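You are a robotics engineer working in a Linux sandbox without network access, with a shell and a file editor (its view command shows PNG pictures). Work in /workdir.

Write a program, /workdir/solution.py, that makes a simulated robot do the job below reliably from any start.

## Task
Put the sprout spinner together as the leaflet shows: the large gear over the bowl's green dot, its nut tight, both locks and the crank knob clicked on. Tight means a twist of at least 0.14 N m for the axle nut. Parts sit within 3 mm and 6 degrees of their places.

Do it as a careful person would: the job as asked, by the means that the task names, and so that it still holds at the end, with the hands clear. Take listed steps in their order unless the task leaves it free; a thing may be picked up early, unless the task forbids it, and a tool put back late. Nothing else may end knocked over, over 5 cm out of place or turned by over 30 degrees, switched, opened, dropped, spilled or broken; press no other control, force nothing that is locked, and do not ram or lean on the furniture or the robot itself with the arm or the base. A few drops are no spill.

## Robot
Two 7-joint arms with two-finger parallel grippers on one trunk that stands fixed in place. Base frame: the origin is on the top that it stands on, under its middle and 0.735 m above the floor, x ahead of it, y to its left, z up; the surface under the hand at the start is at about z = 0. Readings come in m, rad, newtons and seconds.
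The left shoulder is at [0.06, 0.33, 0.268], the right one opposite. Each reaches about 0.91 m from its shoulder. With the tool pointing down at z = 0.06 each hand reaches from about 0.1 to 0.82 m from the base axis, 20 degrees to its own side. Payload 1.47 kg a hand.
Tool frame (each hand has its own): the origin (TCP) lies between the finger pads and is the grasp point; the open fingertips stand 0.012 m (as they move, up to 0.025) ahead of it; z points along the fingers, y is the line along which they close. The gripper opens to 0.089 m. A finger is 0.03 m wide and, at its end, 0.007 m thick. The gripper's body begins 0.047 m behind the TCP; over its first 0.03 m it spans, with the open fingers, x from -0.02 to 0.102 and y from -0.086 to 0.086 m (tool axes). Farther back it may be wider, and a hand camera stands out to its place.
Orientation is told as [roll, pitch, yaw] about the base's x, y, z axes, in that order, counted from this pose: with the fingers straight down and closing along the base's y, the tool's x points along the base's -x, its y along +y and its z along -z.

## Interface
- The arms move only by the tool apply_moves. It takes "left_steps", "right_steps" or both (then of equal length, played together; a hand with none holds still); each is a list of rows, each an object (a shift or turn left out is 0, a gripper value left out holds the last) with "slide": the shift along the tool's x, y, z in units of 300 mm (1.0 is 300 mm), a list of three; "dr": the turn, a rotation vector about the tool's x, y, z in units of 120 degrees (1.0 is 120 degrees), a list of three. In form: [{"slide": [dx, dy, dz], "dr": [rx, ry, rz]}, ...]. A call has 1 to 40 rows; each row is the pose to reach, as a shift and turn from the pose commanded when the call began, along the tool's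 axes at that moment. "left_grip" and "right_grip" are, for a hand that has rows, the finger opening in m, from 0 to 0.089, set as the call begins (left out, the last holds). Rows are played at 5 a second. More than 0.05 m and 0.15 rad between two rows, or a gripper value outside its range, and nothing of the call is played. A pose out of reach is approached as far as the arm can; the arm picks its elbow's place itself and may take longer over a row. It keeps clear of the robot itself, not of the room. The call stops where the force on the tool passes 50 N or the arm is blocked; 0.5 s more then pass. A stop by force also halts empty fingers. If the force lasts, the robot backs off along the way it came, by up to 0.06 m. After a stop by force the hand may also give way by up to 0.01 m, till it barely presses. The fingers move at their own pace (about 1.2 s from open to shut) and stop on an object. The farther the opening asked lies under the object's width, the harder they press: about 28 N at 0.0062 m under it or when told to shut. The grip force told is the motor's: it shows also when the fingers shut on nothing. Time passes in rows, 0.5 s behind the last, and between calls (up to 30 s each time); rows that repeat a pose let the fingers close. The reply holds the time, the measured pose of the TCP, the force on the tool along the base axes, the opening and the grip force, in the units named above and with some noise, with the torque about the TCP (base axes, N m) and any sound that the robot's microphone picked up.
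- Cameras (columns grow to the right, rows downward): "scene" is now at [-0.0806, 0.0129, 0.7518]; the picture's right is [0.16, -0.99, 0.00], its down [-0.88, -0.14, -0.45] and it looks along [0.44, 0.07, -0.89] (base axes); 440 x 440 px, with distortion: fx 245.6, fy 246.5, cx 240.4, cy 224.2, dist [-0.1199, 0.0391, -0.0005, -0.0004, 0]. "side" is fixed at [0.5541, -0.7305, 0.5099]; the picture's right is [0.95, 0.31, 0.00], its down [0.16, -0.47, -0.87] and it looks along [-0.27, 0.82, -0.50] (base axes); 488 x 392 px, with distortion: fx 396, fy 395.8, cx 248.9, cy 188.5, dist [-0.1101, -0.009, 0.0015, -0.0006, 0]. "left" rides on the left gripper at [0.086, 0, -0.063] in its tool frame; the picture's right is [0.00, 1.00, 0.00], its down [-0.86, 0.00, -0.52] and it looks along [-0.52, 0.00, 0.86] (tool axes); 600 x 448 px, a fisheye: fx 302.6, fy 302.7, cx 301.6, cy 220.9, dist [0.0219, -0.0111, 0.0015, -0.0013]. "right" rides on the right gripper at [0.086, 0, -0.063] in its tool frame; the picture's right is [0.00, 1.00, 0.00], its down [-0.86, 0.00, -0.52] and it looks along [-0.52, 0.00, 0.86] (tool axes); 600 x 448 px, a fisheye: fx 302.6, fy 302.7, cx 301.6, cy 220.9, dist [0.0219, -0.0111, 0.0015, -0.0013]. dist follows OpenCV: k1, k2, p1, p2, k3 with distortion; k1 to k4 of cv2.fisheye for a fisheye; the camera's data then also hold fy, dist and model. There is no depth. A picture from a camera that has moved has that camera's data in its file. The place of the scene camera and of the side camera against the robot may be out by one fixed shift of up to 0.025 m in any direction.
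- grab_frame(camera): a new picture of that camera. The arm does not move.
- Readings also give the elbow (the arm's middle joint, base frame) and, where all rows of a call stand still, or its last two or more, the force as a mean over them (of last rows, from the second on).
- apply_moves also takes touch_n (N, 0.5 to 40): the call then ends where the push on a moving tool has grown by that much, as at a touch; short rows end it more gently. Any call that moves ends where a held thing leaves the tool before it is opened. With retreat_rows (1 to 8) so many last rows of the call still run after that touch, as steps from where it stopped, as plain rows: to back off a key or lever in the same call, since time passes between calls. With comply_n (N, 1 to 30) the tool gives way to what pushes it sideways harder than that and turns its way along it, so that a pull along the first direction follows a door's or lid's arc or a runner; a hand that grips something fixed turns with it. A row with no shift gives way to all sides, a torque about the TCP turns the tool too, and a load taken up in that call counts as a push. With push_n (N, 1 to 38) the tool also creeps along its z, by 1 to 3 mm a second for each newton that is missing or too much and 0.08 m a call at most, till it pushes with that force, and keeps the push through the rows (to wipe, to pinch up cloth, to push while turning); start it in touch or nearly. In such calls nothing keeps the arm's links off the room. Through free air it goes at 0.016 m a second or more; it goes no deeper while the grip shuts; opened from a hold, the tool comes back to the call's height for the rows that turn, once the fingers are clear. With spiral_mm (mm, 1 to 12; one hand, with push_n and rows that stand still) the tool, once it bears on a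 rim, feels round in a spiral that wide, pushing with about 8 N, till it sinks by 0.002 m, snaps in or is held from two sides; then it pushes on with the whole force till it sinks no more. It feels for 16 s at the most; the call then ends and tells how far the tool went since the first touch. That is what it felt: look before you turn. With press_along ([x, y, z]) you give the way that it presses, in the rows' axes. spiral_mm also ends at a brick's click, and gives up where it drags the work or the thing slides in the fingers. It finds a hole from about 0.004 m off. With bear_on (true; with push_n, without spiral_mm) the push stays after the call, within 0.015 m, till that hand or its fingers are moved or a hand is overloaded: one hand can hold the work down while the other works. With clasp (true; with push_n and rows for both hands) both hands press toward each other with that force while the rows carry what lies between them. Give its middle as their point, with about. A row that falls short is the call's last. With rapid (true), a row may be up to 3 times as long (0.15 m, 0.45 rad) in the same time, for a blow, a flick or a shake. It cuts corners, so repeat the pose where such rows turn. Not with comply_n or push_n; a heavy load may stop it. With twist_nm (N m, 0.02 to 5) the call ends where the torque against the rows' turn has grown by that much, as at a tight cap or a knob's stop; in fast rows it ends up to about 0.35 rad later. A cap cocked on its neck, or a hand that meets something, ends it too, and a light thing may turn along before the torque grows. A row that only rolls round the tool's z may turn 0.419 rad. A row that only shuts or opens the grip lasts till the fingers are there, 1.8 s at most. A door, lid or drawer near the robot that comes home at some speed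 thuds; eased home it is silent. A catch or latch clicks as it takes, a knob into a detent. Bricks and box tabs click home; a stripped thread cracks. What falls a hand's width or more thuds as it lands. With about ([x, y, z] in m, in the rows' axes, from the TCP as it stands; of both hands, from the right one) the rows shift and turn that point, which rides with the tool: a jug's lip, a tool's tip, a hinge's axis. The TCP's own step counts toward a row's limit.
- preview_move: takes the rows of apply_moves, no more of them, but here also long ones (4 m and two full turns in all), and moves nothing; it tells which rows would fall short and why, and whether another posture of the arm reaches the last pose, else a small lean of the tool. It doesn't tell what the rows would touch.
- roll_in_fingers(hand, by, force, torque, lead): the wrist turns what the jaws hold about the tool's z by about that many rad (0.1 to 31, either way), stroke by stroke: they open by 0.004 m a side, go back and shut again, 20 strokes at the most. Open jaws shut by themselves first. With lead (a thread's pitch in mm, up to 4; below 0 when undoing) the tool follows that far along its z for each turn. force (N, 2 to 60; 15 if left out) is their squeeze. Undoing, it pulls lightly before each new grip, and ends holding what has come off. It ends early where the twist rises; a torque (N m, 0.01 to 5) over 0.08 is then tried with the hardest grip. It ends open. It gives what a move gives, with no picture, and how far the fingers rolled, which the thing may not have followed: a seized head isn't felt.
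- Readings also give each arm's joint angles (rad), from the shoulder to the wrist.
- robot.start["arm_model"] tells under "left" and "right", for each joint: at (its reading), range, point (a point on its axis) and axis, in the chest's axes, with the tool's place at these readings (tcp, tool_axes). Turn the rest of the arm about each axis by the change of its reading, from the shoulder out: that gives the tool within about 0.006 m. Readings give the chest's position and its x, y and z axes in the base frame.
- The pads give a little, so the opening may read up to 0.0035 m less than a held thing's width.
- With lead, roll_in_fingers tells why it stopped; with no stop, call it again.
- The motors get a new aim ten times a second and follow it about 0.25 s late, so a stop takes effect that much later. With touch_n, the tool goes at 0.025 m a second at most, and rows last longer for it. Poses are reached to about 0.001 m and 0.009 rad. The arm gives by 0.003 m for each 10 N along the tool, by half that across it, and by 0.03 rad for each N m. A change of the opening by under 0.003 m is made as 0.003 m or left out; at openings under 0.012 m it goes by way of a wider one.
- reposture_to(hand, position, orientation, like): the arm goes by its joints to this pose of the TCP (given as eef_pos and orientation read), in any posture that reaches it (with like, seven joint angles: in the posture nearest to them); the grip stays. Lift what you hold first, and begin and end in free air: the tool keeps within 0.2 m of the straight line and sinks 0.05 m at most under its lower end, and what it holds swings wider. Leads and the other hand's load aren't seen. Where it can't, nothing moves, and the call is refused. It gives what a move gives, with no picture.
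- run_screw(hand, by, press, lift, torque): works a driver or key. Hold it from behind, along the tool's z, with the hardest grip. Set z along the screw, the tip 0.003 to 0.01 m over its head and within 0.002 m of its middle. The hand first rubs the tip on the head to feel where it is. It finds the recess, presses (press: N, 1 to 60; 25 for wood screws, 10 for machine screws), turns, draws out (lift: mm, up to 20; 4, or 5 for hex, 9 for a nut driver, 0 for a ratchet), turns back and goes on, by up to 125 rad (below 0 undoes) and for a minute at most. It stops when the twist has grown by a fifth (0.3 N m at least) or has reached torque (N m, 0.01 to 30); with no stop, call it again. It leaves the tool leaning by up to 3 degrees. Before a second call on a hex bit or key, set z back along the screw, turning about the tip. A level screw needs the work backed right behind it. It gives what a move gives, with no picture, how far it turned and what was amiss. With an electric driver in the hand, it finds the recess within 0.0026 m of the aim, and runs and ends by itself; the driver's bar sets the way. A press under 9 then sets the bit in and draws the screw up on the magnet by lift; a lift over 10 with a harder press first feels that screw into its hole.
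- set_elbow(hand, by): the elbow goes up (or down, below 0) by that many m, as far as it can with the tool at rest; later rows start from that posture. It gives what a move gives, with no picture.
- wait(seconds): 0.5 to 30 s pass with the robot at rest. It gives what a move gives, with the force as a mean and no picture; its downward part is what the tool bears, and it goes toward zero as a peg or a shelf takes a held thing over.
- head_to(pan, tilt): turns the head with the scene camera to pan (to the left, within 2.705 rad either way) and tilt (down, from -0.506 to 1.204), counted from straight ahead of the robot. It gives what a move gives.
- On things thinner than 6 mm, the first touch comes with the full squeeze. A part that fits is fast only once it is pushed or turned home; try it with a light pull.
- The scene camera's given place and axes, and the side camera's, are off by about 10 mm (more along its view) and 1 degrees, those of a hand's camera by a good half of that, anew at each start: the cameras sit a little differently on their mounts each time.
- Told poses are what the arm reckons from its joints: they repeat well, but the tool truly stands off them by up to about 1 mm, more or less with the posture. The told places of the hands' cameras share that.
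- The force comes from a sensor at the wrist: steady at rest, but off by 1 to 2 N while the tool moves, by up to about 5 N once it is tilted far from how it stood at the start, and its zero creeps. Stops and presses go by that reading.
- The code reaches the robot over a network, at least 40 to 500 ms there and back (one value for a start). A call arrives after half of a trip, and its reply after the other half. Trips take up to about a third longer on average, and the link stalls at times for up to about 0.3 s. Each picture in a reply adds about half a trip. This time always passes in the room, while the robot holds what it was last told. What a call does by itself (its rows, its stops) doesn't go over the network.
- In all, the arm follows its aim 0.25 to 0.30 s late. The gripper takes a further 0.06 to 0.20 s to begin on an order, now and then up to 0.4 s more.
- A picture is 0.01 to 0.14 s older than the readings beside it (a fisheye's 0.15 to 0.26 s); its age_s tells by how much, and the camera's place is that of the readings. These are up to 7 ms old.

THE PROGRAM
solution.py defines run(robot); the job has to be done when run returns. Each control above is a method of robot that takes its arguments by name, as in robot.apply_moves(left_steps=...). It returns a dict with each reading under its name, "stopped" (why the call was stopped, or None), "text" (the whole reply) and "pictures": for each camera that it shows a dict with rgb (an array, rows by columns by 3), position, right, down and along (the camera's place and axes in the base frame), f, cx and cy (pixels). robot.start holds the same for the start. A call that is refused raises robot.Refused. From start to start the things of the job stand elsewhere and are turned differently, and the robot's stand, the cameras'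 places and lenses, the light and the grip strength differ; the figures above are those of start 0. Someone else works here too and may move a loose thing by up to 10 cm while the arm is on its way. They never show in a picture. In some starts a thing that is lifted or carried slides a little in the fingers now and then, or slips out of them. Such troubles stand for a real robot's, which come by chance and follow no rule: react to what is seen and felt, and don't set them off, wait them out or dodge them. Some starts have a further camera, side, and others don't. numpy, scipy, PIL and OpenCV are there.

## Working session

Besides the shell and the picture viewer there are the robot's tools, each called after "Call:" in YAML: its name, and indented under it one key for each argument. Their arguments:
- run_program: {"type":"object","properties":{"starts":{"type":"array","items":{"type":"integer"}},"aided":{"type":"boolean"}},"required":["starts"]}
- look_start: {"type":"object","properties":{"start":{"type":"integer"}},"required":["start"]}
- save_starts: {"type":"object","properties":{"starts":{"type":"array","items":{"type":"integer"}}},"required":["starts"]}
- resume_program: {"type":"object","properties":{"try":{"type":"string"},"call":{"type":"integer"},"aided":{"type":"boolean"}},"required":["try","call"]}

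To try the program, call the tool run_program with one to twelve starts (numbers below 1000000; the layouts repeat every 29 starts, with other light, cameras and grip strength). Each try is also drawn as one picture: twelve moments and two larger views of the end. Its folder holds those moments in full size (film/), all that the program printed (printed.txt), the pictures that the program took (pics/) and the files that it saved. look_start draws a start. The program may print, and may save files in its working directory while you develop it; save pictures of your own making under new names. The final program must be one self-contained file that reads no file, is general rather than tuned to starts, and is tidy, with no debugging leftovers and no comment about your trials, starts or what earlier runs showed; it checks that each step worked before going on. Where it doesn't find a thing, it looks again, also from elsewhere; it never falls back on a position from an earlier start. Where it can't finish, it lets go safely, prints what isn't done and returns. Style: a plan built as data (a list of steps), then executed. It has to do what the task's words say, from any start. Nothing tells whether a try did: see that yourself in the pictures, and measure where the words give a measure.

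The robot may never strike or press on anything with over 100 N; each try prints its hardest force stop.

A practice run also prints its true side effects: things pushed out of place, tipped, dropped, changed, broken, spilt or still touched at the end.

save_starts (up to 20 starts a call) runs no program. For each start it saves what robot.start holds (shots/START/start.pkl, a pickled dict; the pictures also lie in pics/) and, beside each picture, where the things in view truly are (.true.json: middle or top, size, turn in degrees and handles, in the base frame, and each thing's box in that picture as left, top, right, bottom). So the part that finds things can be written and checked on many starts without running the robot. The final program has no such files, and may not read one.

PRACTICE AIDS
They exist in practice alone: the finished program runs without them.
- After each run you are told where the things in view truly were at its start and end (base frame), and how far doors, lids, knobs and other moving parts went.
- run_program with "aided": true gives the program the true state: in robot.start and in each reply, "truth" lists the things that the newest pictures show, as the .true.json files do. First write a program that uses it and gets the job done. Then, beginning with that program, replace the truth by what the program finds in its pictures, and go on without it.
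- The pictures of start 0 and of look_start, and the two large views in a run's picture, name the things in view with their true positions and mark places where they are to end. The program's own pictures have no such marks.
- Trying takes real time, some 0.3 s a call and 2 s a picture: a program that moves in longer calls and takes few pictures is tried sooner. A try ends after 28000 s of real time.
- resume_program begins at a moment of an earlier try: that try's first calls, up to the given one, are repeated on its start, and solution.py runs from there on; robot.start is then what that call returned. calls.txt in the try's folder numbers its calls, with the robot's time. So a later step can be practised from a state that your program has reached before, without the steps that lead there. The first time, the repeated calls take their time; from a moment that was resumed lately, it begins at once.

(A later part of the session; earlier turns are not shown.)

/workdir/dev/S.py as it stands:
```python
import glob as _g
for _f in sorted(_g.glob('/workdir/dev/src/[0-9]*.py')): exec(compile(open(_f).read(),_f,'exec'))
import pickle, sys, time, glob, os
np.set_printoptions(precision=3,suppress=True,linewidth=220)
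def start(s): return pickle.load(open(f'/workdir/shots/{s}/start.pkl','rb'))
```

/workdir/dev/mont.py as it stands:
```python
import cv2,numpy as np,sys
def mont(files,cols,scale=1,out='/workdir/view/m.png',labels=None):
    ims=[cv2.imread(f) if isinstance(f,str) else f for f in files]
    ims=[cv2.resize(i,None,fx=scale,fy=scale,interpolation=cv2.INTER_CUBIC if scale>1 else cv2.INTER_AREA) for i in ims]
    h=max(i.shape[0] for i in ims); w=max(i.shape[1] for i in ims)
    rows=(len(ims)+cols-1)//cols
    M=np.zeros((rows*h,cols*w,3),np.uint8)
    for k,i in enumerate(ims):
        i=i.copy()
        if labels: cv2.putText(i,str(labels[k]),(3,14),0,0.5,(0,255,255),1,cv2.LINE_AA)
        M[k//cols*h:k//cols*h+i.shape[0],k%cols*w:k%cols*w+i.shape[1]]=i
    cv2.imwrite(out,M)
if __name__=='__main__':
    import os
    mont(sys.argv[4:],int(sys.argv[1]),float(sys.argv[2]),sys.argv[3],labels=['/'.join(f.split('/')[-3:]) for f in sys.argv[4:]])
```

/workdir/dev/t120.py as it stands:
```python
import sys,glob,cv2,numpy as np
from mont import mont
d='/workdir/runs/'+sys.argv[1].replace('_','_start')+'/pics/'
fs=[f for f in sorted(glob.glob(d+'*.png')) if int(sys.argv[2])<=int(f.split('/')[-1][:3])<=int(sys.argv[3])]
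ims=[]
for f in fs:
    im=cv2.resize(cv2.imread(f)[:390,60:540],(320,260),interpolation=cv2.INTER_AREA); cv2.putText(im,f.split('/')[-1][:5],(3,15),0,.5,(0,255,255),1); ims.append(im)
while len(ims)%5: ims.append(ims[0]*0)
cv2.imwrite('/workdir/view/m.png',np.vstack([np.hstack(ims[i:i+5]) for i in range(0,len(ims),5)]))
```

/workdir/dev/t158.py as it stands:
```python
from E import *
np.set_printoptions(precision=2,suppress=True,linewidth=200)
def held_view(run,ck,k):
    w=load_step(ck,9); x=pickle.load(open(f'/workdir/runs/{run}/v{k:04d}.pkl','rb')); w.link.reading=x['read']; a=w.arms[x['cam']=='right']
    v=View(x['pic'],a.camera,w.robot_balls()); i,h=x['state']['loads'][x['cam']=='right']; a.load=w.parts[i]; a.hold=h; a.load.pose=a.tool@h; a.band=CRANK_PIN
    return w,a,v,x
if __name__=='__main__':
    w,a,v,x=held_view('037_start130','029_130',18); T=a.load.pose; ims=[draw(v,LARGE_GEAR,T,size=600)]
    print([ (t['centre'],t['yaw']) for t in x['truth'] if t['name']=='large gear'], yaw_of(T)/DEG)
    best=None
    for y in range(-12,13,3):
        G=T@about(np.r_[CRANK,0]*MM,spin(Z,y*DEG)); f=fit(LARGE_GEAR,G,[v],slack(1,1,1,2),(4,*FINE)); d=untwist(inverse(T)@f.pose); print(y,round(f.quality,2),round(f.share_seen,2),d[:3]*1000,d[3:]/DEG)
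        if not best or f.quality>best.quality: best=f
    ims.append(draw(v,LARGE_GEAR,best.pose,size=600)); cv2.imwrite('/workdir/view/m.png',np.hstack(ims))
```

```bash
cd /workdir/dev; ls ../runs/039_start202/pics | grep png | sed -n '55,200p' | tr '\n' ' '; python t120.py 039_202 340 423
```

```text
300_right.png 305_left.png 310_left.png 321_left.png 332_left.png 334_left.png 337_left.png 342_right.png 345_right.png 349_left.png 353_right.png 357_right.png 360_left.png 364_right.png 367_right.png 370_left.png 373_left.png 375_left.png 377_left.png 381_left.png 384_left.png 388_right.png 392_right.png 395_left.png 399_right.png 402_right.png 405_left.png 410_right.png 413_right.png 415_left.png 417_left.png 419_left.png 421_right.png 423_right.png 426_left.png 431_right.png 434_right.png 437_right.png 441_right.png 444_right.png 447_left.png 452_right.png 455_right.png 457_left.png 459_left.png 461_left.png 463_left.png 466_right.png 469_left.png 474_right.png 477_right.png 
```

View /workdir/view/m.png

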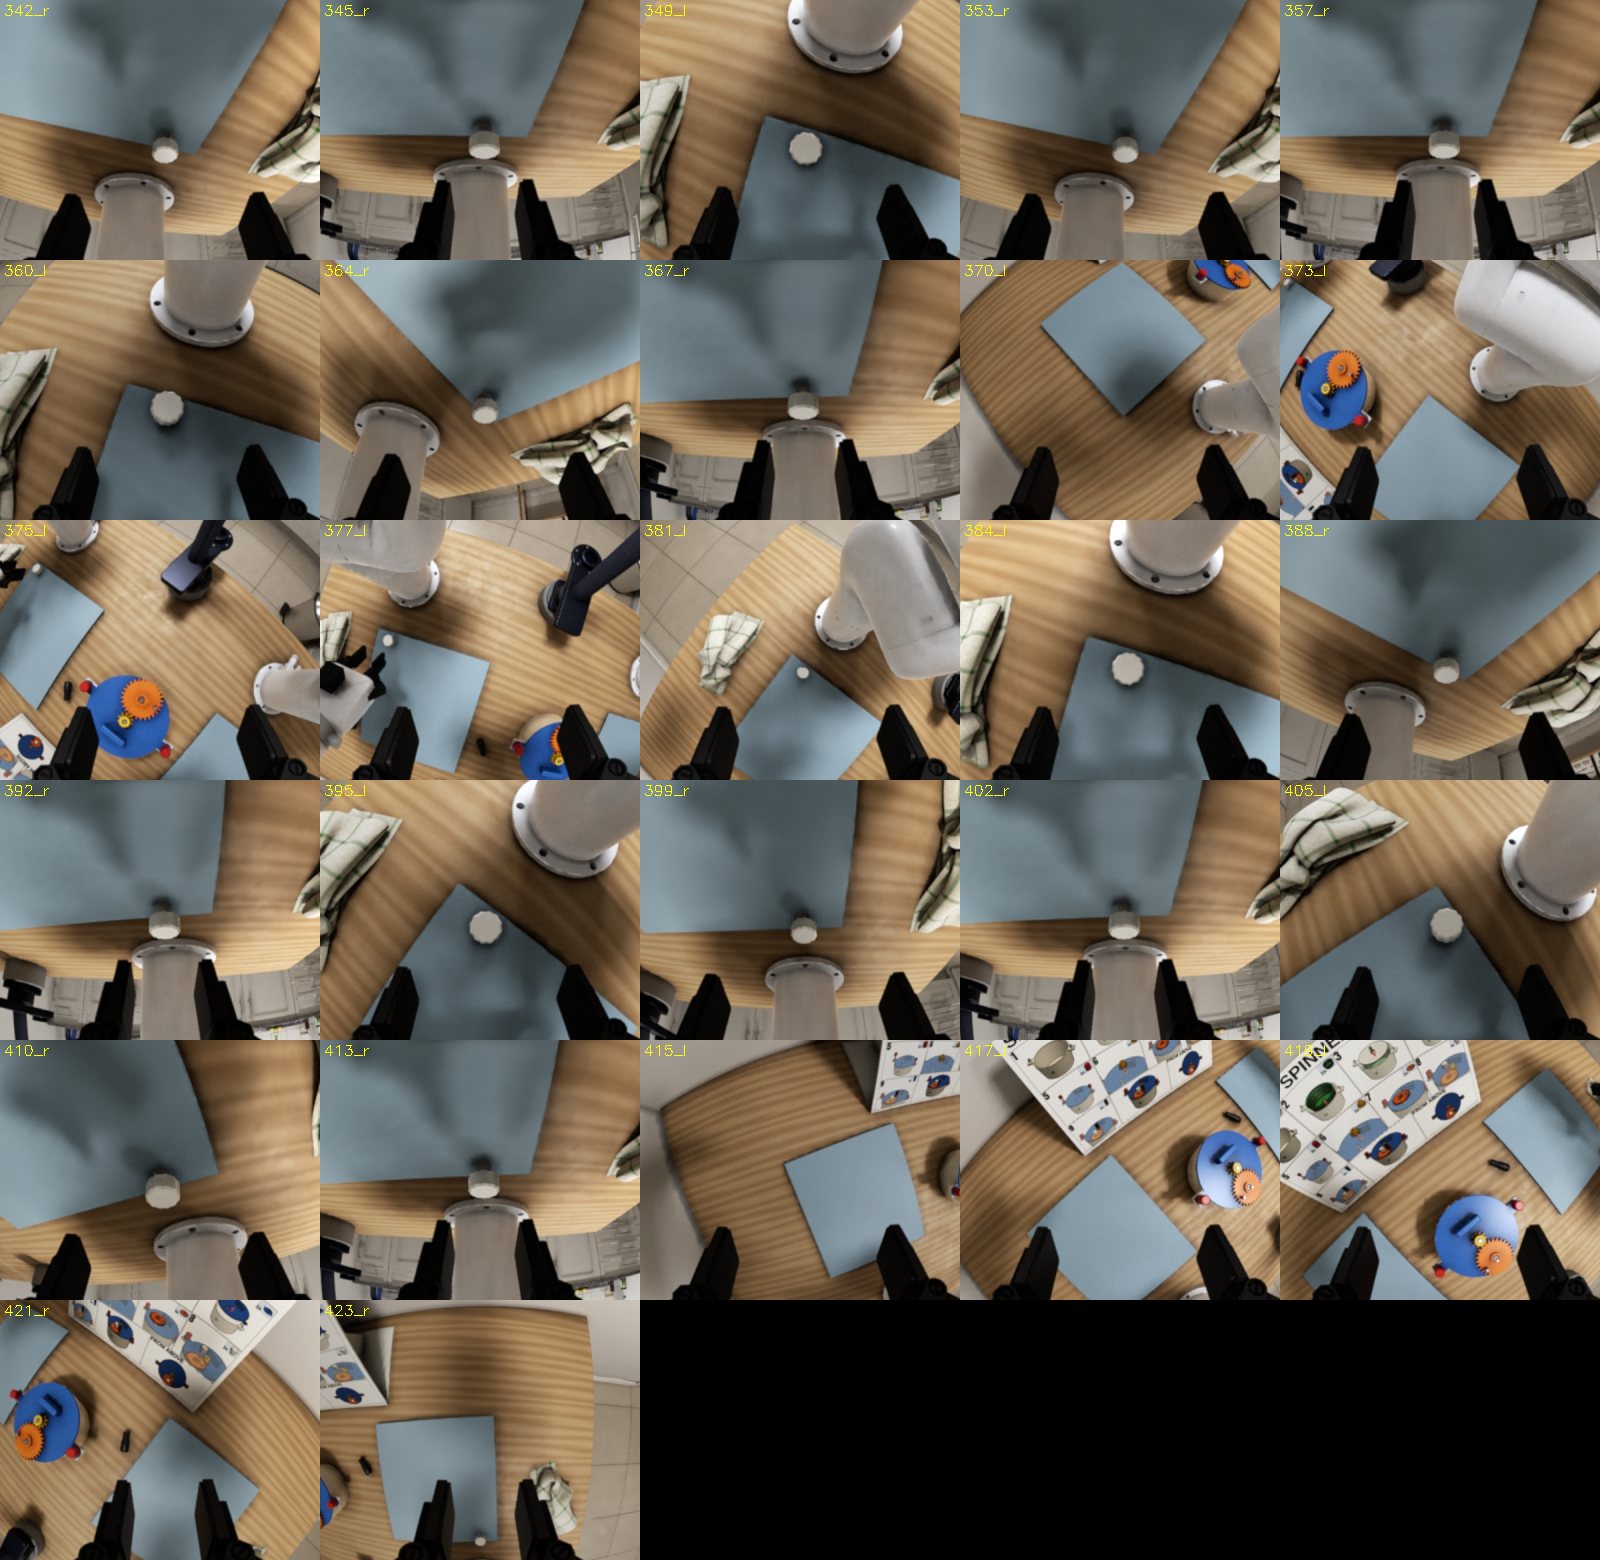

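```bash
cd /workdir; cat dev/src/40_views.py; sed -n 200,420p dev/src/70_motion.py
```

```text
# ---------------------------------------------------------------- pictures

WOOD = np.array([0.21, -0.27])
CHROMA_BINS = np.arange(-1, 1.01, 0.02)

# How much a pixel has each colour, from its log red/green (a) and log blue/green (b) against a grey thing.
COLOURS = {
    'wood': lambda a, b: ramp(a, 0.07, 0.12) * ramp(a, 0.55, 0.42) * ramp(b, -0.08, -0.14) * ramp(b, -0.72, -0.6),
    'board': lambda a, b: ramp(b - a, 0.14, 0.22) * ramp(b - a, 0.85, 0.65) * ramp(b, -0.02, 0.04),
    'blue': lambda a, b: ramp(b - a, 0.55, 0.95) * ramp(b, 0.15, 0.3),
    'green': lambda a, b: ramp(np.maximum(a, b), -0.1, -0.3),
    'yellow': lambda a, b: ramp(b + 1.6 * a, -0.08, -0.25) * ramp(a, -0.1, 0.05) * ramp(b, -0.15, -0.3),
    'orange': lambda a, b: ramp(a, 0.38, 0.6) * ramp(b, -0.25, -0.45) * ramp(a + 0.4 * b, 0, 0.15),
    'red': lambda a, b: ramp(a, 0.35, 0.7) * ramp(b + 0.25 * a, -0.2, 0.05),
    'white': lambda a, b: ramp(a, 0.16, 0.07) * ramp(b - a, 0.24, 0.1) * ramp(a, -0.18, -0.1),
    'black': lambda a, b: ramp(a - b, 0.5, 0.25) * ramp(a - b, -0.42, -0.26),
}


@dataclass(eq=False)
class Camera:
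    """What has been learnt about a camera: how it sits on its mount, how far its hand stands off the told place, and
    its colour cast."""
    mount: np.ndarray = field(default_factory=pose)
    offset: np.ndarray = field(default_factory=lambda: np.zeros(3))
    table_colours: np.ndarray = field(default_factory=lambda: np.zeros((len(CHROMA_BINS) - 1,) * 2))

    @property
    def cast(self):
        peak = np.unravel_index(ndimage.gaussian_filter(self.table_colours, 2).argmax(), self.table_colours.shape)
        return CHROMA_BINS[list(peak)] + 0.01 - WOOD


def sample(image, uv):
    uv = np.asarray(uv, np.float32)
    flat = uv.reshape(-1, uv.shape[-2], 2)
    values = cv2.remap(image, flat[..., 0], flat[..., 1], cv2.INTER_LINEAR)
    return values.reshape(uv.shape[:-1] + image.shape[2:])


def disk(radius):
    return cv2.getStructuringElement(cv2.MORPH_ELLIPSE, (2 * round(radius) + 1,) * 2)


def told_frame(picture):
    axes = Rotation.from_matrix(np.array([picture[k] for k in ('right', 'down', 'along')]).T)
    return pose(axes.as_matrix(), picture['position'])


class View:
    """One picture, with the robot's own limbs masked out."""

    def __init__(self, picture, camera, robot_balls):
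        self.camera, self.lens = camera, {k: v for k, v in picture.items() if k != 'rgb'}
        self.told = told_frame(picture)
        self.fisheye = picture.get('model') == 'fisheye'
        self.rgb = picture['rgb']
        self.smooth = cv2.GaussianBlur(self.rgb.astype(np.float32), (0, 0), 0.75)
        self.chroma = np.log((self.smooth[..., ::2] + 4) / (self.smooth[..., 1:2] + 4))
        self.robot_balls, self.maps = robot_balls, {}
        self.mask_robot()

    def mask_robot(self):
        balls, self.seen = self.robot_balls, np.ones(self.rgb.shape[:2], np.float32)
        rows, columns = np.indices(self.seen.shape)
        off_centre = np.hypot(columns - self.lens['cx'], rows - self.lens['cy']) / self.lens['f']
        if self.fisheye:
            self.seen[(off_centre > 1.07) | (rows > 0.86 * len(rows))] = 0
        local = carry(inverse(self.frame), balls[:, :3])
        ahead = local[:, 2] > np.maximum(1.5 * balls[:, 3], 0.4 * length(local))
        sizes = 1.2 * self.lens['f'] * balls[:, 3] / (length(local) if self.fisheye else local[:, 2]) + 2
        for (u, v), size in zip(self.project(balls[ahead, :3]), sizes[ahead]):
            cv2.circle(self.seen, (round(u), round(v)), round(size), 0, -1)
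        self.seen = cv2.erode(self.seen, disk(2), borderValue=0)

    @property
    def frame(self):
        return shift(self.camera.offset) @ self.told @ self.camera.mount

    @property
    def eye(self):
        return place_of(self.frame)

    def project(self, points):
        local = (points - self.eye) @ self.frame[:3, :3]
        aside = np.maximum(length(local[..., :2]), 1e-9)
        angle, k = np.arctan2(aside, local[..., 2]), self.lens['dist']
        if self.fisheye:
            radius = angle * np.polyval([k[3], k[2], k[1], k[0], 1], np.minimum(angle, 1.3) ** 2)
        else:
            slope = np.tan(np.minimum(angle, 1.5))
            radius = slope * np.polyval([k[4], k[1], k[0], 1], np.minimum(slope, 1.3) ** 2)
        focal, centre = [self.lens['f'], self.lens['fy']], [self.lens['cx'], self.lens['cy']]
        return local[..., :2] * (radius / aside)[..., None] * focal + centre

    def scale(self, point):
        """Pixels per metre at a point."""
        return self.lens['f'] / length(point - self.eye)

    def sees(self, points):
        return sample(self.seen, self.project(np.atleast_2d(points))) > 0.99

    def learn_cast(self, table_points):
        """Counts the warm colours on the table top; the commonest is the wood's."""
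        chroma = sample(self.chroma, self.project(table_points))[self.sees(table_points)]
        warm = chroma[chroma[:, 0] - chroma[:, 1] > 0.3]
        self.camera.table_colours += np.histogram2d(*warm.T, [CHROMA_BINS] * 2)[0]

    def colour(self, name, closing=0):
        """A map from 0 to 1 of a colour, with notches up to `closing` pixels in radius filled."""
        if (name, closing) not in self.maps:
            if closing:
                share = cv2.morphologyEx(self.colour(name), cv2.MORPH_CLOSE, disk(closing))
            elif name == 'dark':
                light = np.log(self.smooth.max(-1) + 4)
                darker = cv2.morphologyEx(light, cv2.MORPH_BLACKHAT, np.ones((71, 71)))
                share = ramp(darker, 0.5, 1.1) * ramp(light, 4.3, 3.8)
            elif name == 'bare':
                share = np.maximum(self.colour('wood'), self.colour('board'))
            else:
                paling = 1 - 0.5 * ramp(self.smooth[..., 1:2], 150, 230)
                share = COLOURS[name](*np.moveaxis(self.chroma - paling * self.camera.cast, -1, 0))
                share *= {'white': 1 - self.colour('dark'), 'black': self.colour('dark')}.get(name, 1)
            self.maps[name, closing] = share.astype(np.float32)
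        return self.maps[name, closing]

    def silhouette(self, solids, T, grow=0):
        mask = np.zeros(self.seen.shape, np.uint8)
        for solid in solids:
            uv = np.clip(self.project(carry(T, solid.rims[0].reshape(-1, 3))), -2000, 2000)
            cv2.fillConvexPoly(mask, cv2.convexHull((uv * 16).astype(np.int32)), 1, shift=4)
        return cv2.dilate(mask, disk(grow)) if grow else mask

    def up_to(self, point):
        """This view with only those of the robot's limbs masked out that come nearer to the camera than a point."""
        view, balls = copy.copy(self), self.robot_balls
        view.robot_balls = balls[length(balls[:, :3] - self.eye) - balls[:, 3] < length(point - self.eye)]
        view.mask_robot()
        return view

    def without(self, hiders, window=None):
        """This view less the pixels that show these things, and less all outside the mouth of a `window` bowl."""
        view = copy.copy(self)
        view.seen = self.seen * self.silhouette([BOWL_MOUTH], window.pose) if window else self.seen.copy()
        for thing in hiders:
            view.seen[self.silhouette(thing.kind.solids + thing.kind.metal, thing.pose, 2) > 0] = 0
        return view
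        for detour in detours:
            for leave, arrive in ((0, 0), (0.18, 0), (0, 0.18), (0.18, 0.18), (0.25, 0.25), (0.33, 0.33)):
                stops = [start, self.raised(start, leave), *detour, self.raised(goal, arrive), goal]
                if all(q is not None and all(abs(q - dead).max() > 0.05 for dead in self.dead_ends)
                       for q in stops[1:-1]):
                    yield stops


class Workspace:
    """Both arms and all that they must keep clear of."""

    def __init__(self, robot):
        self.link = Link(robot)
        self.arms = [Arm(name, self.link) for name in ('left', 'right')]
        self.fixtures = [Thing(POLE, pose())] + [Thing(FLANGE, shift(arm.base)) for arm in self.arms]
        self.columns = np.concatenate([arm.chain.column for arm in self.arms])
        self.keep_out = np.concatenate([arm.chain.keep_out for arm in self.arms])
        self.boards, self.parts, self.room = [], [], None
        self.mounted, self.overview, self.setbacks, self.empty_places = [], [], [], []
        self.start_balls, self.dice = self.robot_balls(), np.random.default_rng(0)
        self.search_lines, self.failures = itertools.cycle(SEARCH_LINES), 0

    def tightness(self, clearance, least, good):
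        """As the function of that name, but making do with less room the more often the present step has failed."""
        return tightness(clearance, least * max(0.8 ** self.failures, 0.4), good)

    @property
    def loose(self):
        return [thing for thing in self.parts if thing not in self.mounted]

    @property
    def clicks_wanted(self):
        return sum(thing.kind in CLICKING for thing in self.mounted)

    def mounted_part(self, kind):
        return next(thing for thing in self.mounted if thing.kind is kind)

    def on_spinner(self, thing):
        return bool(self.mounted) and thing.middle[2] > 0.03 and (
            length((thing.middle - self.mounted[0].middle)[:2]) < 0.115)

    def other(self, arm):
        return self.arms[arm is self.arms[0]]

    def robot_balls(self):
        return np.concatenate([self.columns, POLE_BALLS] + [group for arm in self.arms for group in (
            [[*arm.base, 0.06]], *arm.chain.balls(arm.q), moved_balls(arm.tool, hand_balls(arm.gap)))])

    def clearance(self, balls, ignore=(), far=FAR):
        """How far sets of balls stay from the table and all that stands on it, up to `far`."""
        points, radii = balls[..., :3].reshape(-1, 3), balls[..., 3].ravel()
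        distance, reach = np.minimum(points[:, 2], self.room.distance(points)), radii.max() + far
        low, high = points.min(0) - reach, points.max(0) + reach
        for thing in self.fixtures + self.boards + self.parts:
            lowest, highest = thing.box
            if thing not in ignore and (lowest < high).all() and (highest > low).all():
                near = np.flatnonzero(points[:, 2] - radii < highest[2] + far)
                near = near[length(points[near] - np.clip(points[near], lowest, highest)) < radii[near] + far]
                local = carry(inverse(thing.pose), points[near])
                distance[near] = np.minimum(distance[near], thing.kind.distance(local))
        return np.minimum((distance - radii).reshape(balls.shape[:-1]).min(-1), far)

    def arm_clearance(self, arm, q, gap):
        """How far an arm stays from the room, from both columns and from itself.

        The robot keeps its fingers out of a wider zone round the columns, whose edge counts as the least clearance.
        """
        (inner, outer), tool = arm.chain.balls(q), arm.chain.forward(q)
        hand, fingers = moved_balls(tool, hand_balls(gap)[::2]), moved_balls(tool, finger_balls(gap))
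        other = self.other(arm).chain
        shoulder = np.r_[other.column, [[*other.shoulder, 0.08]]]
        return np.min([self.clearance(outer, [arm.load]), apart(outer, shoulder), apart(hand, shoulder),
                       apart(hand, arm.chain.column), apart(hand, inner),
                       apart(fingers, self.keep_out) + LEAST_CLEARANCE], 0)

    def posture_clearance(self, arm, q):
        hand = moved_balls(arm.chain.forward(q), arm.hand())
        return np.minimum(self.clearance(hand, [arm.load]), self.arm_clearance(arm, q, arm.gap))

    def route_clearance(self, arm, stops, avoid=None):
        """The least clearance along a route, leaving aside the stretches that just lead out of a tight end."""
        path = joint_path(stops)
        clearance = self.posture_clearance(arm, path)
        if avoid is not None:
            clearance = np.minimum(clearance, apart(arm.bulk(path), avoid))
        tcp = place_of(arm.chain.forward(path))
        eased = np.min([clearance[end] - 2 * MM + 0.15 * length(tcp - tcp[end]) for end in (0, -1)], 0)
        return clearance[clearance < eased].min(initial=FAR)

    def free_routes(self, arm, goal, avoid=None):
        """The plain routes with good clearance, then those with just enough, and then roundabout ones."""
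        tight = []
        for stops in arm.routes(goal):
            clearance = self.route_clearance(arm, stops, avoid)
            if clearance > GOOD_CLEARANCE:
                yield stops
            elif clearance > LEAST_CLEARANCE:
                tight.append((-clearance, len(tight), stops))
        yield from (stops for _, _, stops in sorted(tight))
        exits = [self.ways_out(arm, q, avoid) for q in (arm.q, goal)]
        detours = [[arm.q, *vias, goal] for vias in itertools.product(*exits)]
        for stops in sorted(detours, key=lambda stops: abs(np.diff(stops, axis=0)).max(1).sum())[:80]:
            if self.route_clearance(arm, stops, avoid) > LEAST_CLEARANCE:
                yield stops

    def ways_out(self, arm, end, avoid):
        """Some roomy postures ahead of the robot, picked at random, that a given one leads to."""
        spread = np.linspace(0.15, 1.2, 300)[:, None] * [1, 1, 0, 1, 1, 1, 0.5]
        q = end + spread * self.dice.normal(size=spread.shape)
        ahead = (q[:, 0] < max(end[0], 1.5)) & (q[:, 1] > -1.25) & (place_of(arm.chain.forward(q))[:, 0] > 0)
        q = q[np.isfinite(arm.chain.strain(q)) & ahead]
        q = q[self.posture_clearance(arm, q) > 0.045]
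        return [via for via in q[::1 + len(q) // 40] if self.route_clearance(arm, [end, via], avoid) > LEAST_CLEARANCE]

    def make_way(self, idle, swept):
        """Parks the idle arm where the working one, sweeping through these balls, will not come."""
        if apart(idle.bulk(idle.q), swept) > 0.04:
            return True
        working, side = self.other(idle), np.sign(idle.base[1])
        spots = [idle.resting(side * azimuth * DEG, radius, height, idle.q) for azimuth in range(-30, 110, 15)
                 for radius, height in ((0.3, 0.36), (0.42, 0.36), (0.3, 0.55))]
        spots = np.array([q for q in (*spots, idle.raised(idle.q, 0.4)) if q is not None])
        room = apart(idle.bulk(spots), swept)
        merit = np.minimum(room, 0.2) - 0.04 * abs(spots - idle.q).max(1)
        good = np.flatnonzero((room > 5 * MM) & (self.posture_clearance(idle, spots) > GOOD_CLEARANCE))
        for q in spots[good[np.argsort(-merit[good])][:4]]:
            for stops in self.free_routes(idle, q, working.bulk(working.q)):
                idle.follow(stops)
                return True
        return False

    def travel(self, arm, target, then=()):
        """Takes an arm to a tool pose, with room to go on to the poses `then`. A pose that it fails at is noted."""
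        self.setbacks.append((arm, target))
        goal, *onward = arm.chain.postures(np.array([target, *then]))
        if not np.isfinite([goal, *onward]).all():
            raise Blocked(f'the {arm.name} arm does not reach there')
        for stops in itertools.islice(self.free_routes(arm, goal), 4):
            swept = arm.bulk(np.array([*joint_path(stops)[::3], goal, *onward])).reshape(-1, 4)
            if self.make_way(self.other(arm), swept):
                arm.follow(stops, target)
                self.setbacks.pop()
                return
        raise Blocked(f'the {arm.name} arm has no free way')

    def misgivings(self, arm, tools):
        """A cost for tool poses that resemble those at which the arm has failed."""
        cost = np.zeros(len(tools))
        for _, failed in filter(lambda setback: setback[0] is arm, self.setbacks):
            off = tools - failed
            cost += 3 * np.exp(-(length(place_of(off)) / 0.1) ** 2 - (off[:, :3, :3] ** 2).sum((1, 2)))
        return cost

    def effort(self, arm, tools):
        """A cost for bringing the arm to each of these tool poses; infinite where it cannot be there."""
        def posture_cost(q):
            cramp = self.tightness(self.posture_clearance(arm, q), LEAST_CLEARANCE, 0.04)
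            return 0.25 * abs(q - arm.q).max(1) + 2 * cramp

        return screened(arm.chain.postures(tools), arm.chain.strain, posture_cost)

    def reach_best(self, options, then=lambda tool: []):
        """Takes an arm to the cheapest that it can get to of some tool poses, given as (arm, poses, costs)."""
        choices = [(arm, tools, costs + self.effort(arm, tools)) for arm, tools, costs in options]
        for _ in range(4):
            ranked = [(arm, tools, costs + self.misgivings(arm, tools)) for arm, tools, costs in choices]
            arm, tools, costs = min(ranked, key=lambda choice: choice[2].min())
            if np.isfinite(costs.min()):
                with contextlib.suppress(Blocked):
                    self.travel(arm, tools[costs.argmin()], then(tools[costs.argmin()]))
                    return arm
        raise Blocked('no arm gets to where it is needed')

    def open_hand(self, arm):
        """Opens the fingers wide, unless a thing or the robot itself is in their way."""
        fingers = moved_balls(arm.tool, finger_balls(WIDEST))
        if arm.gap < WIDEST - 2 * MM and self.clearance(fingers) > 2 * MM and apart(fingers, self.keep_out) > 0:
            arm.set_fingers(WIDEST)

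    def snap(self, arm):
        picture = self.link.call('grab_frame', camera=arm.name)['pictures'][arm.name]
        return View(picture, arm.camera, self.robot_balls())
```

```bash
cd /workdir; cat dev/src/50_fitting.py
```

```text
# ---------------------------------------------------------------- fitting shapes to pictures

PROFILE_STEP = 0.5
VIEW_PLAY, BLUR_PIXELS = 0.5 * MM, 0.5
COARSE, FINE = (10, 7, 5), (3, 2, 2, 1.5)


def solid_outline(solid, eye):
    """Points on a solid's outline as seen from the eye, and the stretch of outline that each stands for."""
    rims, outs = solid.rims
    facing = dot(outs + Z * (solid.r[0] - solid.r[1]) / (solid.z[1] - solid.z[0]), eye - rims[0])
    points, stretches = [], []
    for rim, end_shows in zip(rims, (eye[2] < rims[0, 0, 2], eye[2] > rims[1, 0, 2])):
        on_outline = (facing > 0) != end_shows
        points.append(rim[on_outline])
        stretches.append((np.roll(rim, -1, 0) - np.roll(rim, 1, 0))[on_outline] / 2)
    count = math.ceil(math.sqrt(solid.z[1] - solid.z[0]))
    for i in np.flatnonzero((facing > 0) != np.roll(facing > 0, 1)):
        low, high = rims[:, i] + (rims[:, i - 1] - rims[:, i]) * facing[i] / (facing[i] - facing[i - 1])
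        points.append(low + (high - low) * (np.arange(count)[:, None] + 0.5) / count)
        stretches.append(np.tile((high - low) / count, (count, 1)))
    return np.concatenate(points), np.concatenate(stretches)


class Edges:
    """Where a part at a given pose should show edges in a view, and where the picture has them.

    A wide search takes only the outline. A narrow one adds the rings, with real teeth in place of a gear's outline.
    """

    def __init__(self, kind, T, view, reach):
        eye = carry(inverse(T), view.eye)
        rings = [ring for ring in kind.rings if reach <= 4 and (
            not ring.teeth or reach <= 3 and unit(eye - ring.centre)[2] * (1 if ring.z else -1) > 0.45)]
        solids = kind.solids[any(ring.teeth for ring in rings):]
        pieces = [(*solid_outline(s, eye), s.rims[0].mean((0, 1)), True) for s in solids]
        pieces += [(*ring.outline, ring.centre, False) for ring in rings]
        points, stretches = (np.concatenate([piece[i] for piece in pieces]) for i in (0, 1))
        centres, outer = (np.repeat([piece[i] for piece in pieces], [len(piece[0]) for piece in pieces], 0)
                          for i in (2, 3))
        uv, ahead, inside = view.project(carry(T, np.stack([points, points + 0.01 * stretches, centres])))
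        normal = unit((ahead - uv)[:, ::-1] * [1, -1])
        normal *= np.where(dot(normal, uv - inside) < 0, -1, 1)[:, None]
        shows = sample(view.silhouette(kind.solids, T), uv + 2 * normal) == 0
        shows[~outer] = kind.shows(points[~outer], eye)
        keep = shows & (sample(view.seen, uv) > 0.99)
        self.view, self.points = view, carry(T, points[keep])
        self.uv, self.normal, self.outer = uv[keep], normal[keep], outer[keep]
        self.pixels, self.expected = 100 * length(ahead - uv)[keep], 100 * length(ahead - uv)[shows].sum()
        self.teeth = bool(kind.teeth)
        self.colour = view.colour(kind.colour, round(4 * MM * view.scale(place_of(T))) * self.teeth)

    def evidence(self, contrast, step):
        """How much like the part's edge it is, if the picture has this contrast and its colour ends this much."""
        sharp = contrast / (contrast + 0.12)
        outline = 0.8 * step if self.teeth else sharp * (0.35 + 0.9 * np.maximum(step, -0.3))
        return np.where(self.outer[:, None], outline, sharp)

    def slid(self, shifts, blur):
        """The evidence for all edges together, within `blur` pixels, after each of these shifts in the picture."""
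        inner, outer = (self.uv[:, None] + side * blur * self.normal[:, None] + shifts for side in (-1, 1))
        a, b = sample(self.view.smooth, inner), sample(self.view.smooth, outer)
        contrast = length(a - b) / ((a + b).mean(-1) + 60)
        return self.pixels @ self.evidence(contrast, sample(self.colour, inner) - sample(self.colour, outer))

    def search(self, reach):
        along = np.arange(-reach - 3, reach + 3.01, PROFILE_STEP)
        uv = self.uv[:, None] + along[:, None] * self.normal[:, None]
        aside = self.normal[:, None, ::-1] * [1, -1]
        rgb = sum(sample(self.view.smooth, uv + k * aside) for k in (-1.2, 0, 1.2)) / 3
        slope = length(rgb[:, 7:-5] - rgb[:, 5:-7]) / (rgb.mean((1, 2))[:, None] + 30)
        step = -ndimage.gaussian_filter1d(sample(self.colour, uv), 3, axis=1, order=1)[:, 6:-6] * 8
        signal = np.where(self.outer[:, None] & self.teeth, step, slope)
        evidence = self.evidence(slope, step) * (signal >= ndimage.maximum_filter1d(signal, 3, axis=1))
        along, rows = along[6:-6], np.arange(len(uv))
        best = np.clip(np.argmax(evidence * np.exp(-0.5 * (along / reach) ** 2), 1), 1, len(along) - 2)
        before, peak, after = (signal[rows, best + k] for k in (-1, 0, 1))
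        between = np.clip(0.5 * (after - before) / np.maximum(2 * peak - before - after, 1e-6), -1, 1)
        self.offset = along[best] + PROFILE_STEP * between
        self.strength = np.maximum(evidence[rows, best], 0)
        self.match = self.strength * np.exp(-0.5 * (self.offset / 1.2) ** 2)

    def gradient(self):
        """Pixels that each edge point moves outward for each metre that it moves along the base axes."""
        moved = self.view.project(self.points + 1e-5 * np.eye(3)[:, None])
        return dot(moved - self.uv, self.normal).T / 1e-5


@dataclass
class Fit:
    pose: np.ndarray
    quality: float = 0.0
    share_seen: float = 0.0


def slack(across, up=0.0, tilt=0.0, yaw=0.0):
    """How far a guess may be off, in millimetres and degrees."""
    return np.array([across * MM, across * MM, up * MM, tilt * DEG, tilt * DEG, yaw * DEG]) + 1e-6


def fit(kind, guess, views, leeway, reaches=COARSE + FINE, axes=np.eye(3), camera=None):
    """Moves a part from the guess, within a leeway along and about `axes`, till its edges lie on those in the views.

    `reaches` are the pixels searched in each round. A `camera`, if given, has its mount fitted too. Each of several
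    views may see the part shifted a little, since the arms stand slightly off their told poses, and blur may make it
    look a little larger or smaller.
    """
    pivot, count = carry(guess, kind.middle), len(views)
    play = VIEW_PLAY * (0.4 if camera else 1) if count > 1 else 1e-6
    spreads = np.r_[leeway, [4 * MM] * 3, [0.01] * 3, [play] * 3 * count, BLUR_PIXELS]
    prior = block_diag(axes, axes, np.eye(len(spreads) - 6)) / spreads
    prior = prior @ prior.T
    state = np.r_[np.zeros(6), untwist(camera.mount) if camera else np.zeros(6), np.zeros(3 * count + 1)]
    result = Fit(guess)
    for reach in reaches:
        edges = [Edges(kind, shift(own) @ result.pose, view, reach)
                 for view, own in zip(views, state[12:-1].reshape(-1, 3))]
        found = [e for e in edges if len(e.points)]
        if not found:
            return Fit(guess)
        jacobian = []
        for e in found:
            e.search(reach)
            g, lens = e.gradient(), e.view.frame[:3, :3]
            part = np.c_[g, np.cross(e.points - carry(result.pose, kind.middle), g)]
            mount = -np.c_[g @ lens, np.cross(e.points - e.view.eye, g) @ lens] * (e.view.camera is camera)
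            jacobian.append(np.column_stack([part, mount, *(g * (other is e) for other in edges), e.outer]))
        jacobian = np.concatenate(jacobian)
        offset, strength, pixels, match = (np.concatenate([getattr(e, name) for e in found])
                                           for name in ('offset', 'strength', 'pixels', 'match'))
        change = np.zeros(len(state))
        for spread in (reach, reach / 2.5, reach / 5):
            weight = strength ** 2 * pixels / 3 / (1 + ((offset - jacobian @ change) / spread) ** 2)
            weighted = jacobian.T * weight
            change = np.linalg.solve(weighted @ jacobian + prior, weighted @ offset - prior @ state)
        state[:-1] += change[:-1]
        if camera:
            camera.mount = twist(state[6:12])
        result = Fit(about(pivot, twist(state[:6])) @ guess, match @ pixels / pixels.sum(),
                     pixels.sum() / sum(e.expected for e in edges))
    return result


def scan(kind, guesses, views, step, reach=4):
    """Slides each guess over the table, by up to eight steps, and gives the pose whose edges suit the pictures best."""
    offsets = step * np.array([(x, y, 0) for x in range(-8, 9) for y in range(-8, 9) if math.hypot(x, y) <= 8])
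    best = Fit(guesses[0])
    for T in guesses:
        middle, evidence, pixels = carry(T, kind.middle), np.zeros(len(offsets)), 1
        for view in views:
            edges = Edges(kind, T, view, reach)
            if len(edges.points):
                shifts = view.project(middle + offsets) - view.project(middle)
                evidence += edges.slid(shifts, max(0.8 * step * view.scale(middle), 1))
                pixels += edges.pixels.sum()
        if evidence.max() / pixels > best.quality:
            best = Fit(shift(offsets[evidence.argmax()]) @ T, evidence.max() / pixels)
    return best.pose


def spot_evidence(view, colour, centre, radius):
    """How much a spot stands out from most of what lies round it, the more so if it is a gap in the given colour."""
    rings = np.array([0.35, 1.9])[:, None, None] * heading(circle(12))[:, :2]
    rings = view.project(centre) + rings * radius * view.scale(centre)
    (inner, outer), (gap, around) = sample(view.smooth, rings), sample(view.colour(colour), rings)
    contrast = np.percentile(length(np.log((inner.mean(0) + 20) / (outer + 20))), 35)
    return view.sees(centre)[0] * (contrast + (1 - gap.mean()) * np.percentile(around, 35))


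def mark_evidence(kind, T, views):
    """The turns of a part that look alike but for its marks, and how well the marks show for each."""
    options = T @ spin(Z, circle(kind.teeth or 2))
    return options, np.array([sum(spot_evidence(view, kind.colour, carry(option, mark[:3]), mark[3])
                                  for view in views for mark in np.array(kind.marks) * MM) for option in options])


def turned_to_marks(kind, T, views):
    """The pose turned to where its marks show best or, if they are underneath, to where they have most room."""
    options, evidence = mark_evidence(kind, T, views)
    heights = carry(options, np.array(kind.marks[0][:3]) * MM)[:, 2]
    return options[(evidence if T[2, 2] > 0 else heights).argmax()]


def turned_to_ears(kind, T, views):
    """The pose turned to where the part's colour juts out beyond its rim, on two opposite sides if both show."""
    points, jutting = carry(T, 0.093 * heading(circle(180)) + Z * kind.rings[0].z * MM), 0
    for view in views:
        colour, seen = (sample(image, view.project(points)) for image in (view.colour(kind.colour), view.seen))
        beside = (np.roll(colour * seen, 7) + np.roll(colour * seen, -7)) / 2
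        jutting += seen * (colour * (1.5 - beside) - 0.5)
    return T @ spin(Z, circle(180)[ndimage.gaussian_filter1d(jutting + np.roll(jutting, 90), 2, mode='wrap').argmax()])
```

```bash
cd /workdir/dev; cat E.py; cat t160.py; cat rec.py
```

```text
"""Replay of runs made with dbg.py."""
from D import *
import re as _re
BY={k.name:k for k in PARTS}
TN={'bowl': 'spinner bowl', 'basket': 'spinner basket', 'drive disc': 'drive disc', 'lid': 'spinner lid', 'small gear': 'small gear','large gear': 'large gear', 'lock': 'lid lock', 'nut': 'axle nut', 'knob': 'black crank knob'}
class Try:
    def __init__(s,name):
        d=s.dir=glob.glob('/workdir/runs/'+name.replace('_','_start'))[0]; s.name=name
        s.st=pickle.load(open(d+'/start.pkl' if os.path.exists(d+'/start.pkl') else f'/workdir/shots/{name.split("_")[1]}/start.pkl','rb'))
        s.w=w=Workspace(FakeRobot(s.st)); s.arms={a.name:a for a in w.arms}; s.log=open(d+'/log.txt').read(); s.cache={}
        s.calls=[(int(n),c,t.strip()) for n,c,t in _re.findall(r'#(\d+) snap (\w+) ?(.*)',s.log)]
        for h,a in s.arms.items(): View(s.st['pictures'][h],a.camera,w.start_balls).learn_cast(WORK_STRIP)
        for h,m in _re.findall(r'> calibrate (?:bowl )?(\w+)(?:(?!> calibrate).)*?< calibrate cpu \S+ (\[.*?\])',s.log,_re.S): s.arms[h].camera.mount=twist(np.array(eval(m))/1000)
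        o=_re.findall(r'< calibrate_cameras cpu \S+ (\[.*?\])',s.log)
        if o: w.arms[0].camera.offset=np.array(eval(o[-1]))/1000; w.arms[1].camera.offset=-w.arms[0].camera.offset
        s.survey=s.views('photograph_table')[:5]
        for v in s.survey: v.learn_cast(WORK_STRIP)
        w.overview=s.survey
    def view(s,k):
        if k not in s.cache:
            x=pickle.load(open(f'{s.dir}/v{k:04d}.pkl','rb')); s.w.link.reading=x['read']; a=s.arms[x['cam']]; v=View(x['pic'],a.camera,s.w.robot_balls())
            v.truth,v.tag,v.cam,v.k,v.tool,v.state=x['truth'],x['tag'],x['cam'],k,a.tool,x.get('state'); s.cache[k]=v
        return s.cache[k]
    def views(s,tag,cam=None): return [s.view(k) for k,c,t in s.calls if t.startswith(tag) and cam in (None,c)]
    def restore(s,v):
        """Puts the workspace into the state that it had when the view was taken."""
        st=v.state; w=s.w; w.parts=[Thing(BY[k],T) for k,T in st['parts']]; w.mounted=[w.parts[i] for i in st['mounted']]
        w.boards=[Thing(Kind('board','board',(rod(0,10,.5,core=c),)),T) for c,T in st['boards']]
        w.link.reading=pickle.load(open(f'{s.dir}/v{v.k:04d}.pkl','rb'))['read']
        for t,f in zip(w.parts,st.get('fallen',[])): t.fallen=f
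        for a,(i,h) in zip(w.arms,st['loads']): a.load,a.hold=(w.parts[i] if i is not None else None),h; a.band=a.load and a.load.kind.bands[0]
        return w
def true_of(v,kind,near=np.zeros(3)):
    c=[t for t in v.truth or [] if t['name']==TN[kind.name]]; return min(c,key=lambda t:length(t['centre']-near)) if c else None
def true_pose(v,kind,near=np.zeros(3)):
    t=true_of(v,kind,near); return pose(turn(Z,t['yaw']*DEG),[*t['centre'][:2],t['foot_top_z'][0]])
def cmap(v,name): return cv2.cvtColor(np.uint8(255*v.colour(name)*(.5+.5*v.seen)),cv2.COLOR_GRAY2BGR)
class _U(pickle.Unpickler):
    def persistent_load(s,i): return FakeRobot(None) if i=='robot' else next(k for k in (*PARTS,POLE,FLANGE,BOARD) if k.name==i)
    def find_class(s,m,n): return globals()[n] if n in ('Workspace','Link','Arm','Chain','Camera','Thing','Kind','Solid','Room','View','Band') else super().find_class(m,n)
def load_step(name,i):
    w=_U(open(glob.glob('/workdir/runs/'+name.replace('_','_start'))[0]+f'/step{i}.pkl','rb')).load()
    w.failures=0; w.room.rough=False; w.keep_out=np.array([[*a.base[:2],z,.084] for a in w.arms for z in np.linspace(.054,.268,7)]); [(setattr(a,'dead_ends',[]),setattr(a,'engaged',False)) for a in w.arms]; w.room.field=(ndimage.distance_transform_edt((w.room.heights[...,None]<=np.arange(0,TALLEST+.2,CELL))&(w.room.within_walls(.04)[...,None]|(np.arange(0,TALLEST+.2,CELL)<TALLEST)))-.5)*CELL
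    return w
def calls(name):
    f=open(glob.glob('/workdir/runs/'+name.replace('_','_start'))[0]+'/calls.pkl','rb'); o={}
    while True:
        try: x=pickle.load(f); o[x[0]]=x[1:]
        except EOFError: return o
from t158 import *
import re as _re
log=open('/workdir/runs/037_start130/log.txt').read()
ks=[int(n) for n,c,t in _re.findall(r'#(\d+) snap (\w+) ?(.*)',log) if t in ('mount','put_down')]
F=[]; f0=fit
import S
def fit2(*a,**k): r=f0(*a,**k); F.append(r); return r
check_hold.__globals__['fit']=fit2
for k in ks[:4]:
    w,a,v,x=held_view('037_start130','029_130',k); T=a.load.pose
    for d,s in ((0,0),(3,0),(5,3),(7,-6),(4,10)):
        G=shift(d*MM*Z)@about(carry(T,np.r_[CRANK,15]*MM),spin(a.tool[:3,1],s*DEG))@T; a.load.pose=G; a.hold=inverse(a.tool)@G; F.clear(); t0=time.time(); check_hold(a,v); e=untwist(inverse(T)@a.load.pose)
        print(k,d,s,'near %.2f best %.2f'%(F[0].quality,max(f.quality for f in F)),e[:3]*1000,e[3:]/DEG,'%.1fs'%(time.time()-t0))
import pickle as _pickle, time as _time, os as _os, builtins as _builtins
_log = open('log.txt', 'w', buffering=1)
def log(*a): _builtins.print(*a, file=_log)


class Recorder:
    """Practice only: logs every call and keeps every picture with the readings beside it."""
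    def __init__(self, robot):
        self.robot, self.Refused, self.start, self.n = robot, robot.Refused, robot.start, 0
        self.last, self.tag, self.shots, self.t0 = robot.start, '', 0, _time.time()
        self.calls = open('calls.pkl', 'wb')
    def __getattr__(self, name):
        def call(**k):
            short = {a: (len(v) if a.endswith('steps') else np.round(v, 4).tolist() if not isinstance(v, (str, bool)) else v) for a, v in k.items() if a not in ('position', 'orientation', 'like')}
            self.n += 1
            try: r = getattr(self.robot, name)(**k)
            except self.Refused as e:
                log(f'  #{self.n} REFUSED', name, short, e); _pickle.dump((self.n, name, k, str(e)), self.calls); self.calls.flush(); raise
            _pickle.dump((self.n, name, k, {a: v for a, v in r.items() if a != 'pictures'}), self.calls); self.calls.flush()
            if name == 'grab_frame':
                if r.get('truth'): self.on_truth(r['truth'])
                self.shots += 1
                _pickle.dump({'pic': r['pictures'][k['camera']], 'cam': k['camera'], 'truth': r.get('truth'), 'tag': self.tag, 'state': self.state(),
                              'read': {a: v for a, v in self.last.items() if a not in ('pictures', 'arm_model')}}, open(f'v{self.n:04d}.pkl', 'wb'))
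                log(f'  #{self.n} snap {k["camera"]} {self.tag}')
            elif name == 'preview_move':
                if 'every row' not in r['text']: log(f'  #{self.n} preview', short, r['text'][:400].replace('\n', ' | '))
            else:
                self.last = r; h = k.get('hand') or ('left' if 'left_steps' in k else 'right')
                known = ('time', 'chest', 'head pan', 'left_', 'right_', 'stops so far', 'left joints allow', 'right joints allow')
                extra = [l for l in r['text'].split('\n') if not l.startswith(known)]
                f = lambda a, s=1, d=1: np.round(np.array(r[h + '_' + a]) * s, d).tolist()
                log(f'  #{self.n} t={r["time"]:.1f} w={_time.time() - self.t0:.0f} {name[:6]} {short} p{f("eef_pos", 1000)} F{f("contact_force")} M{f("moment", 1, 2)} gap {f("finger_gap", 1000)} q{f("joint angles", 1, 2)}', *extra)
            return r
        return call
```

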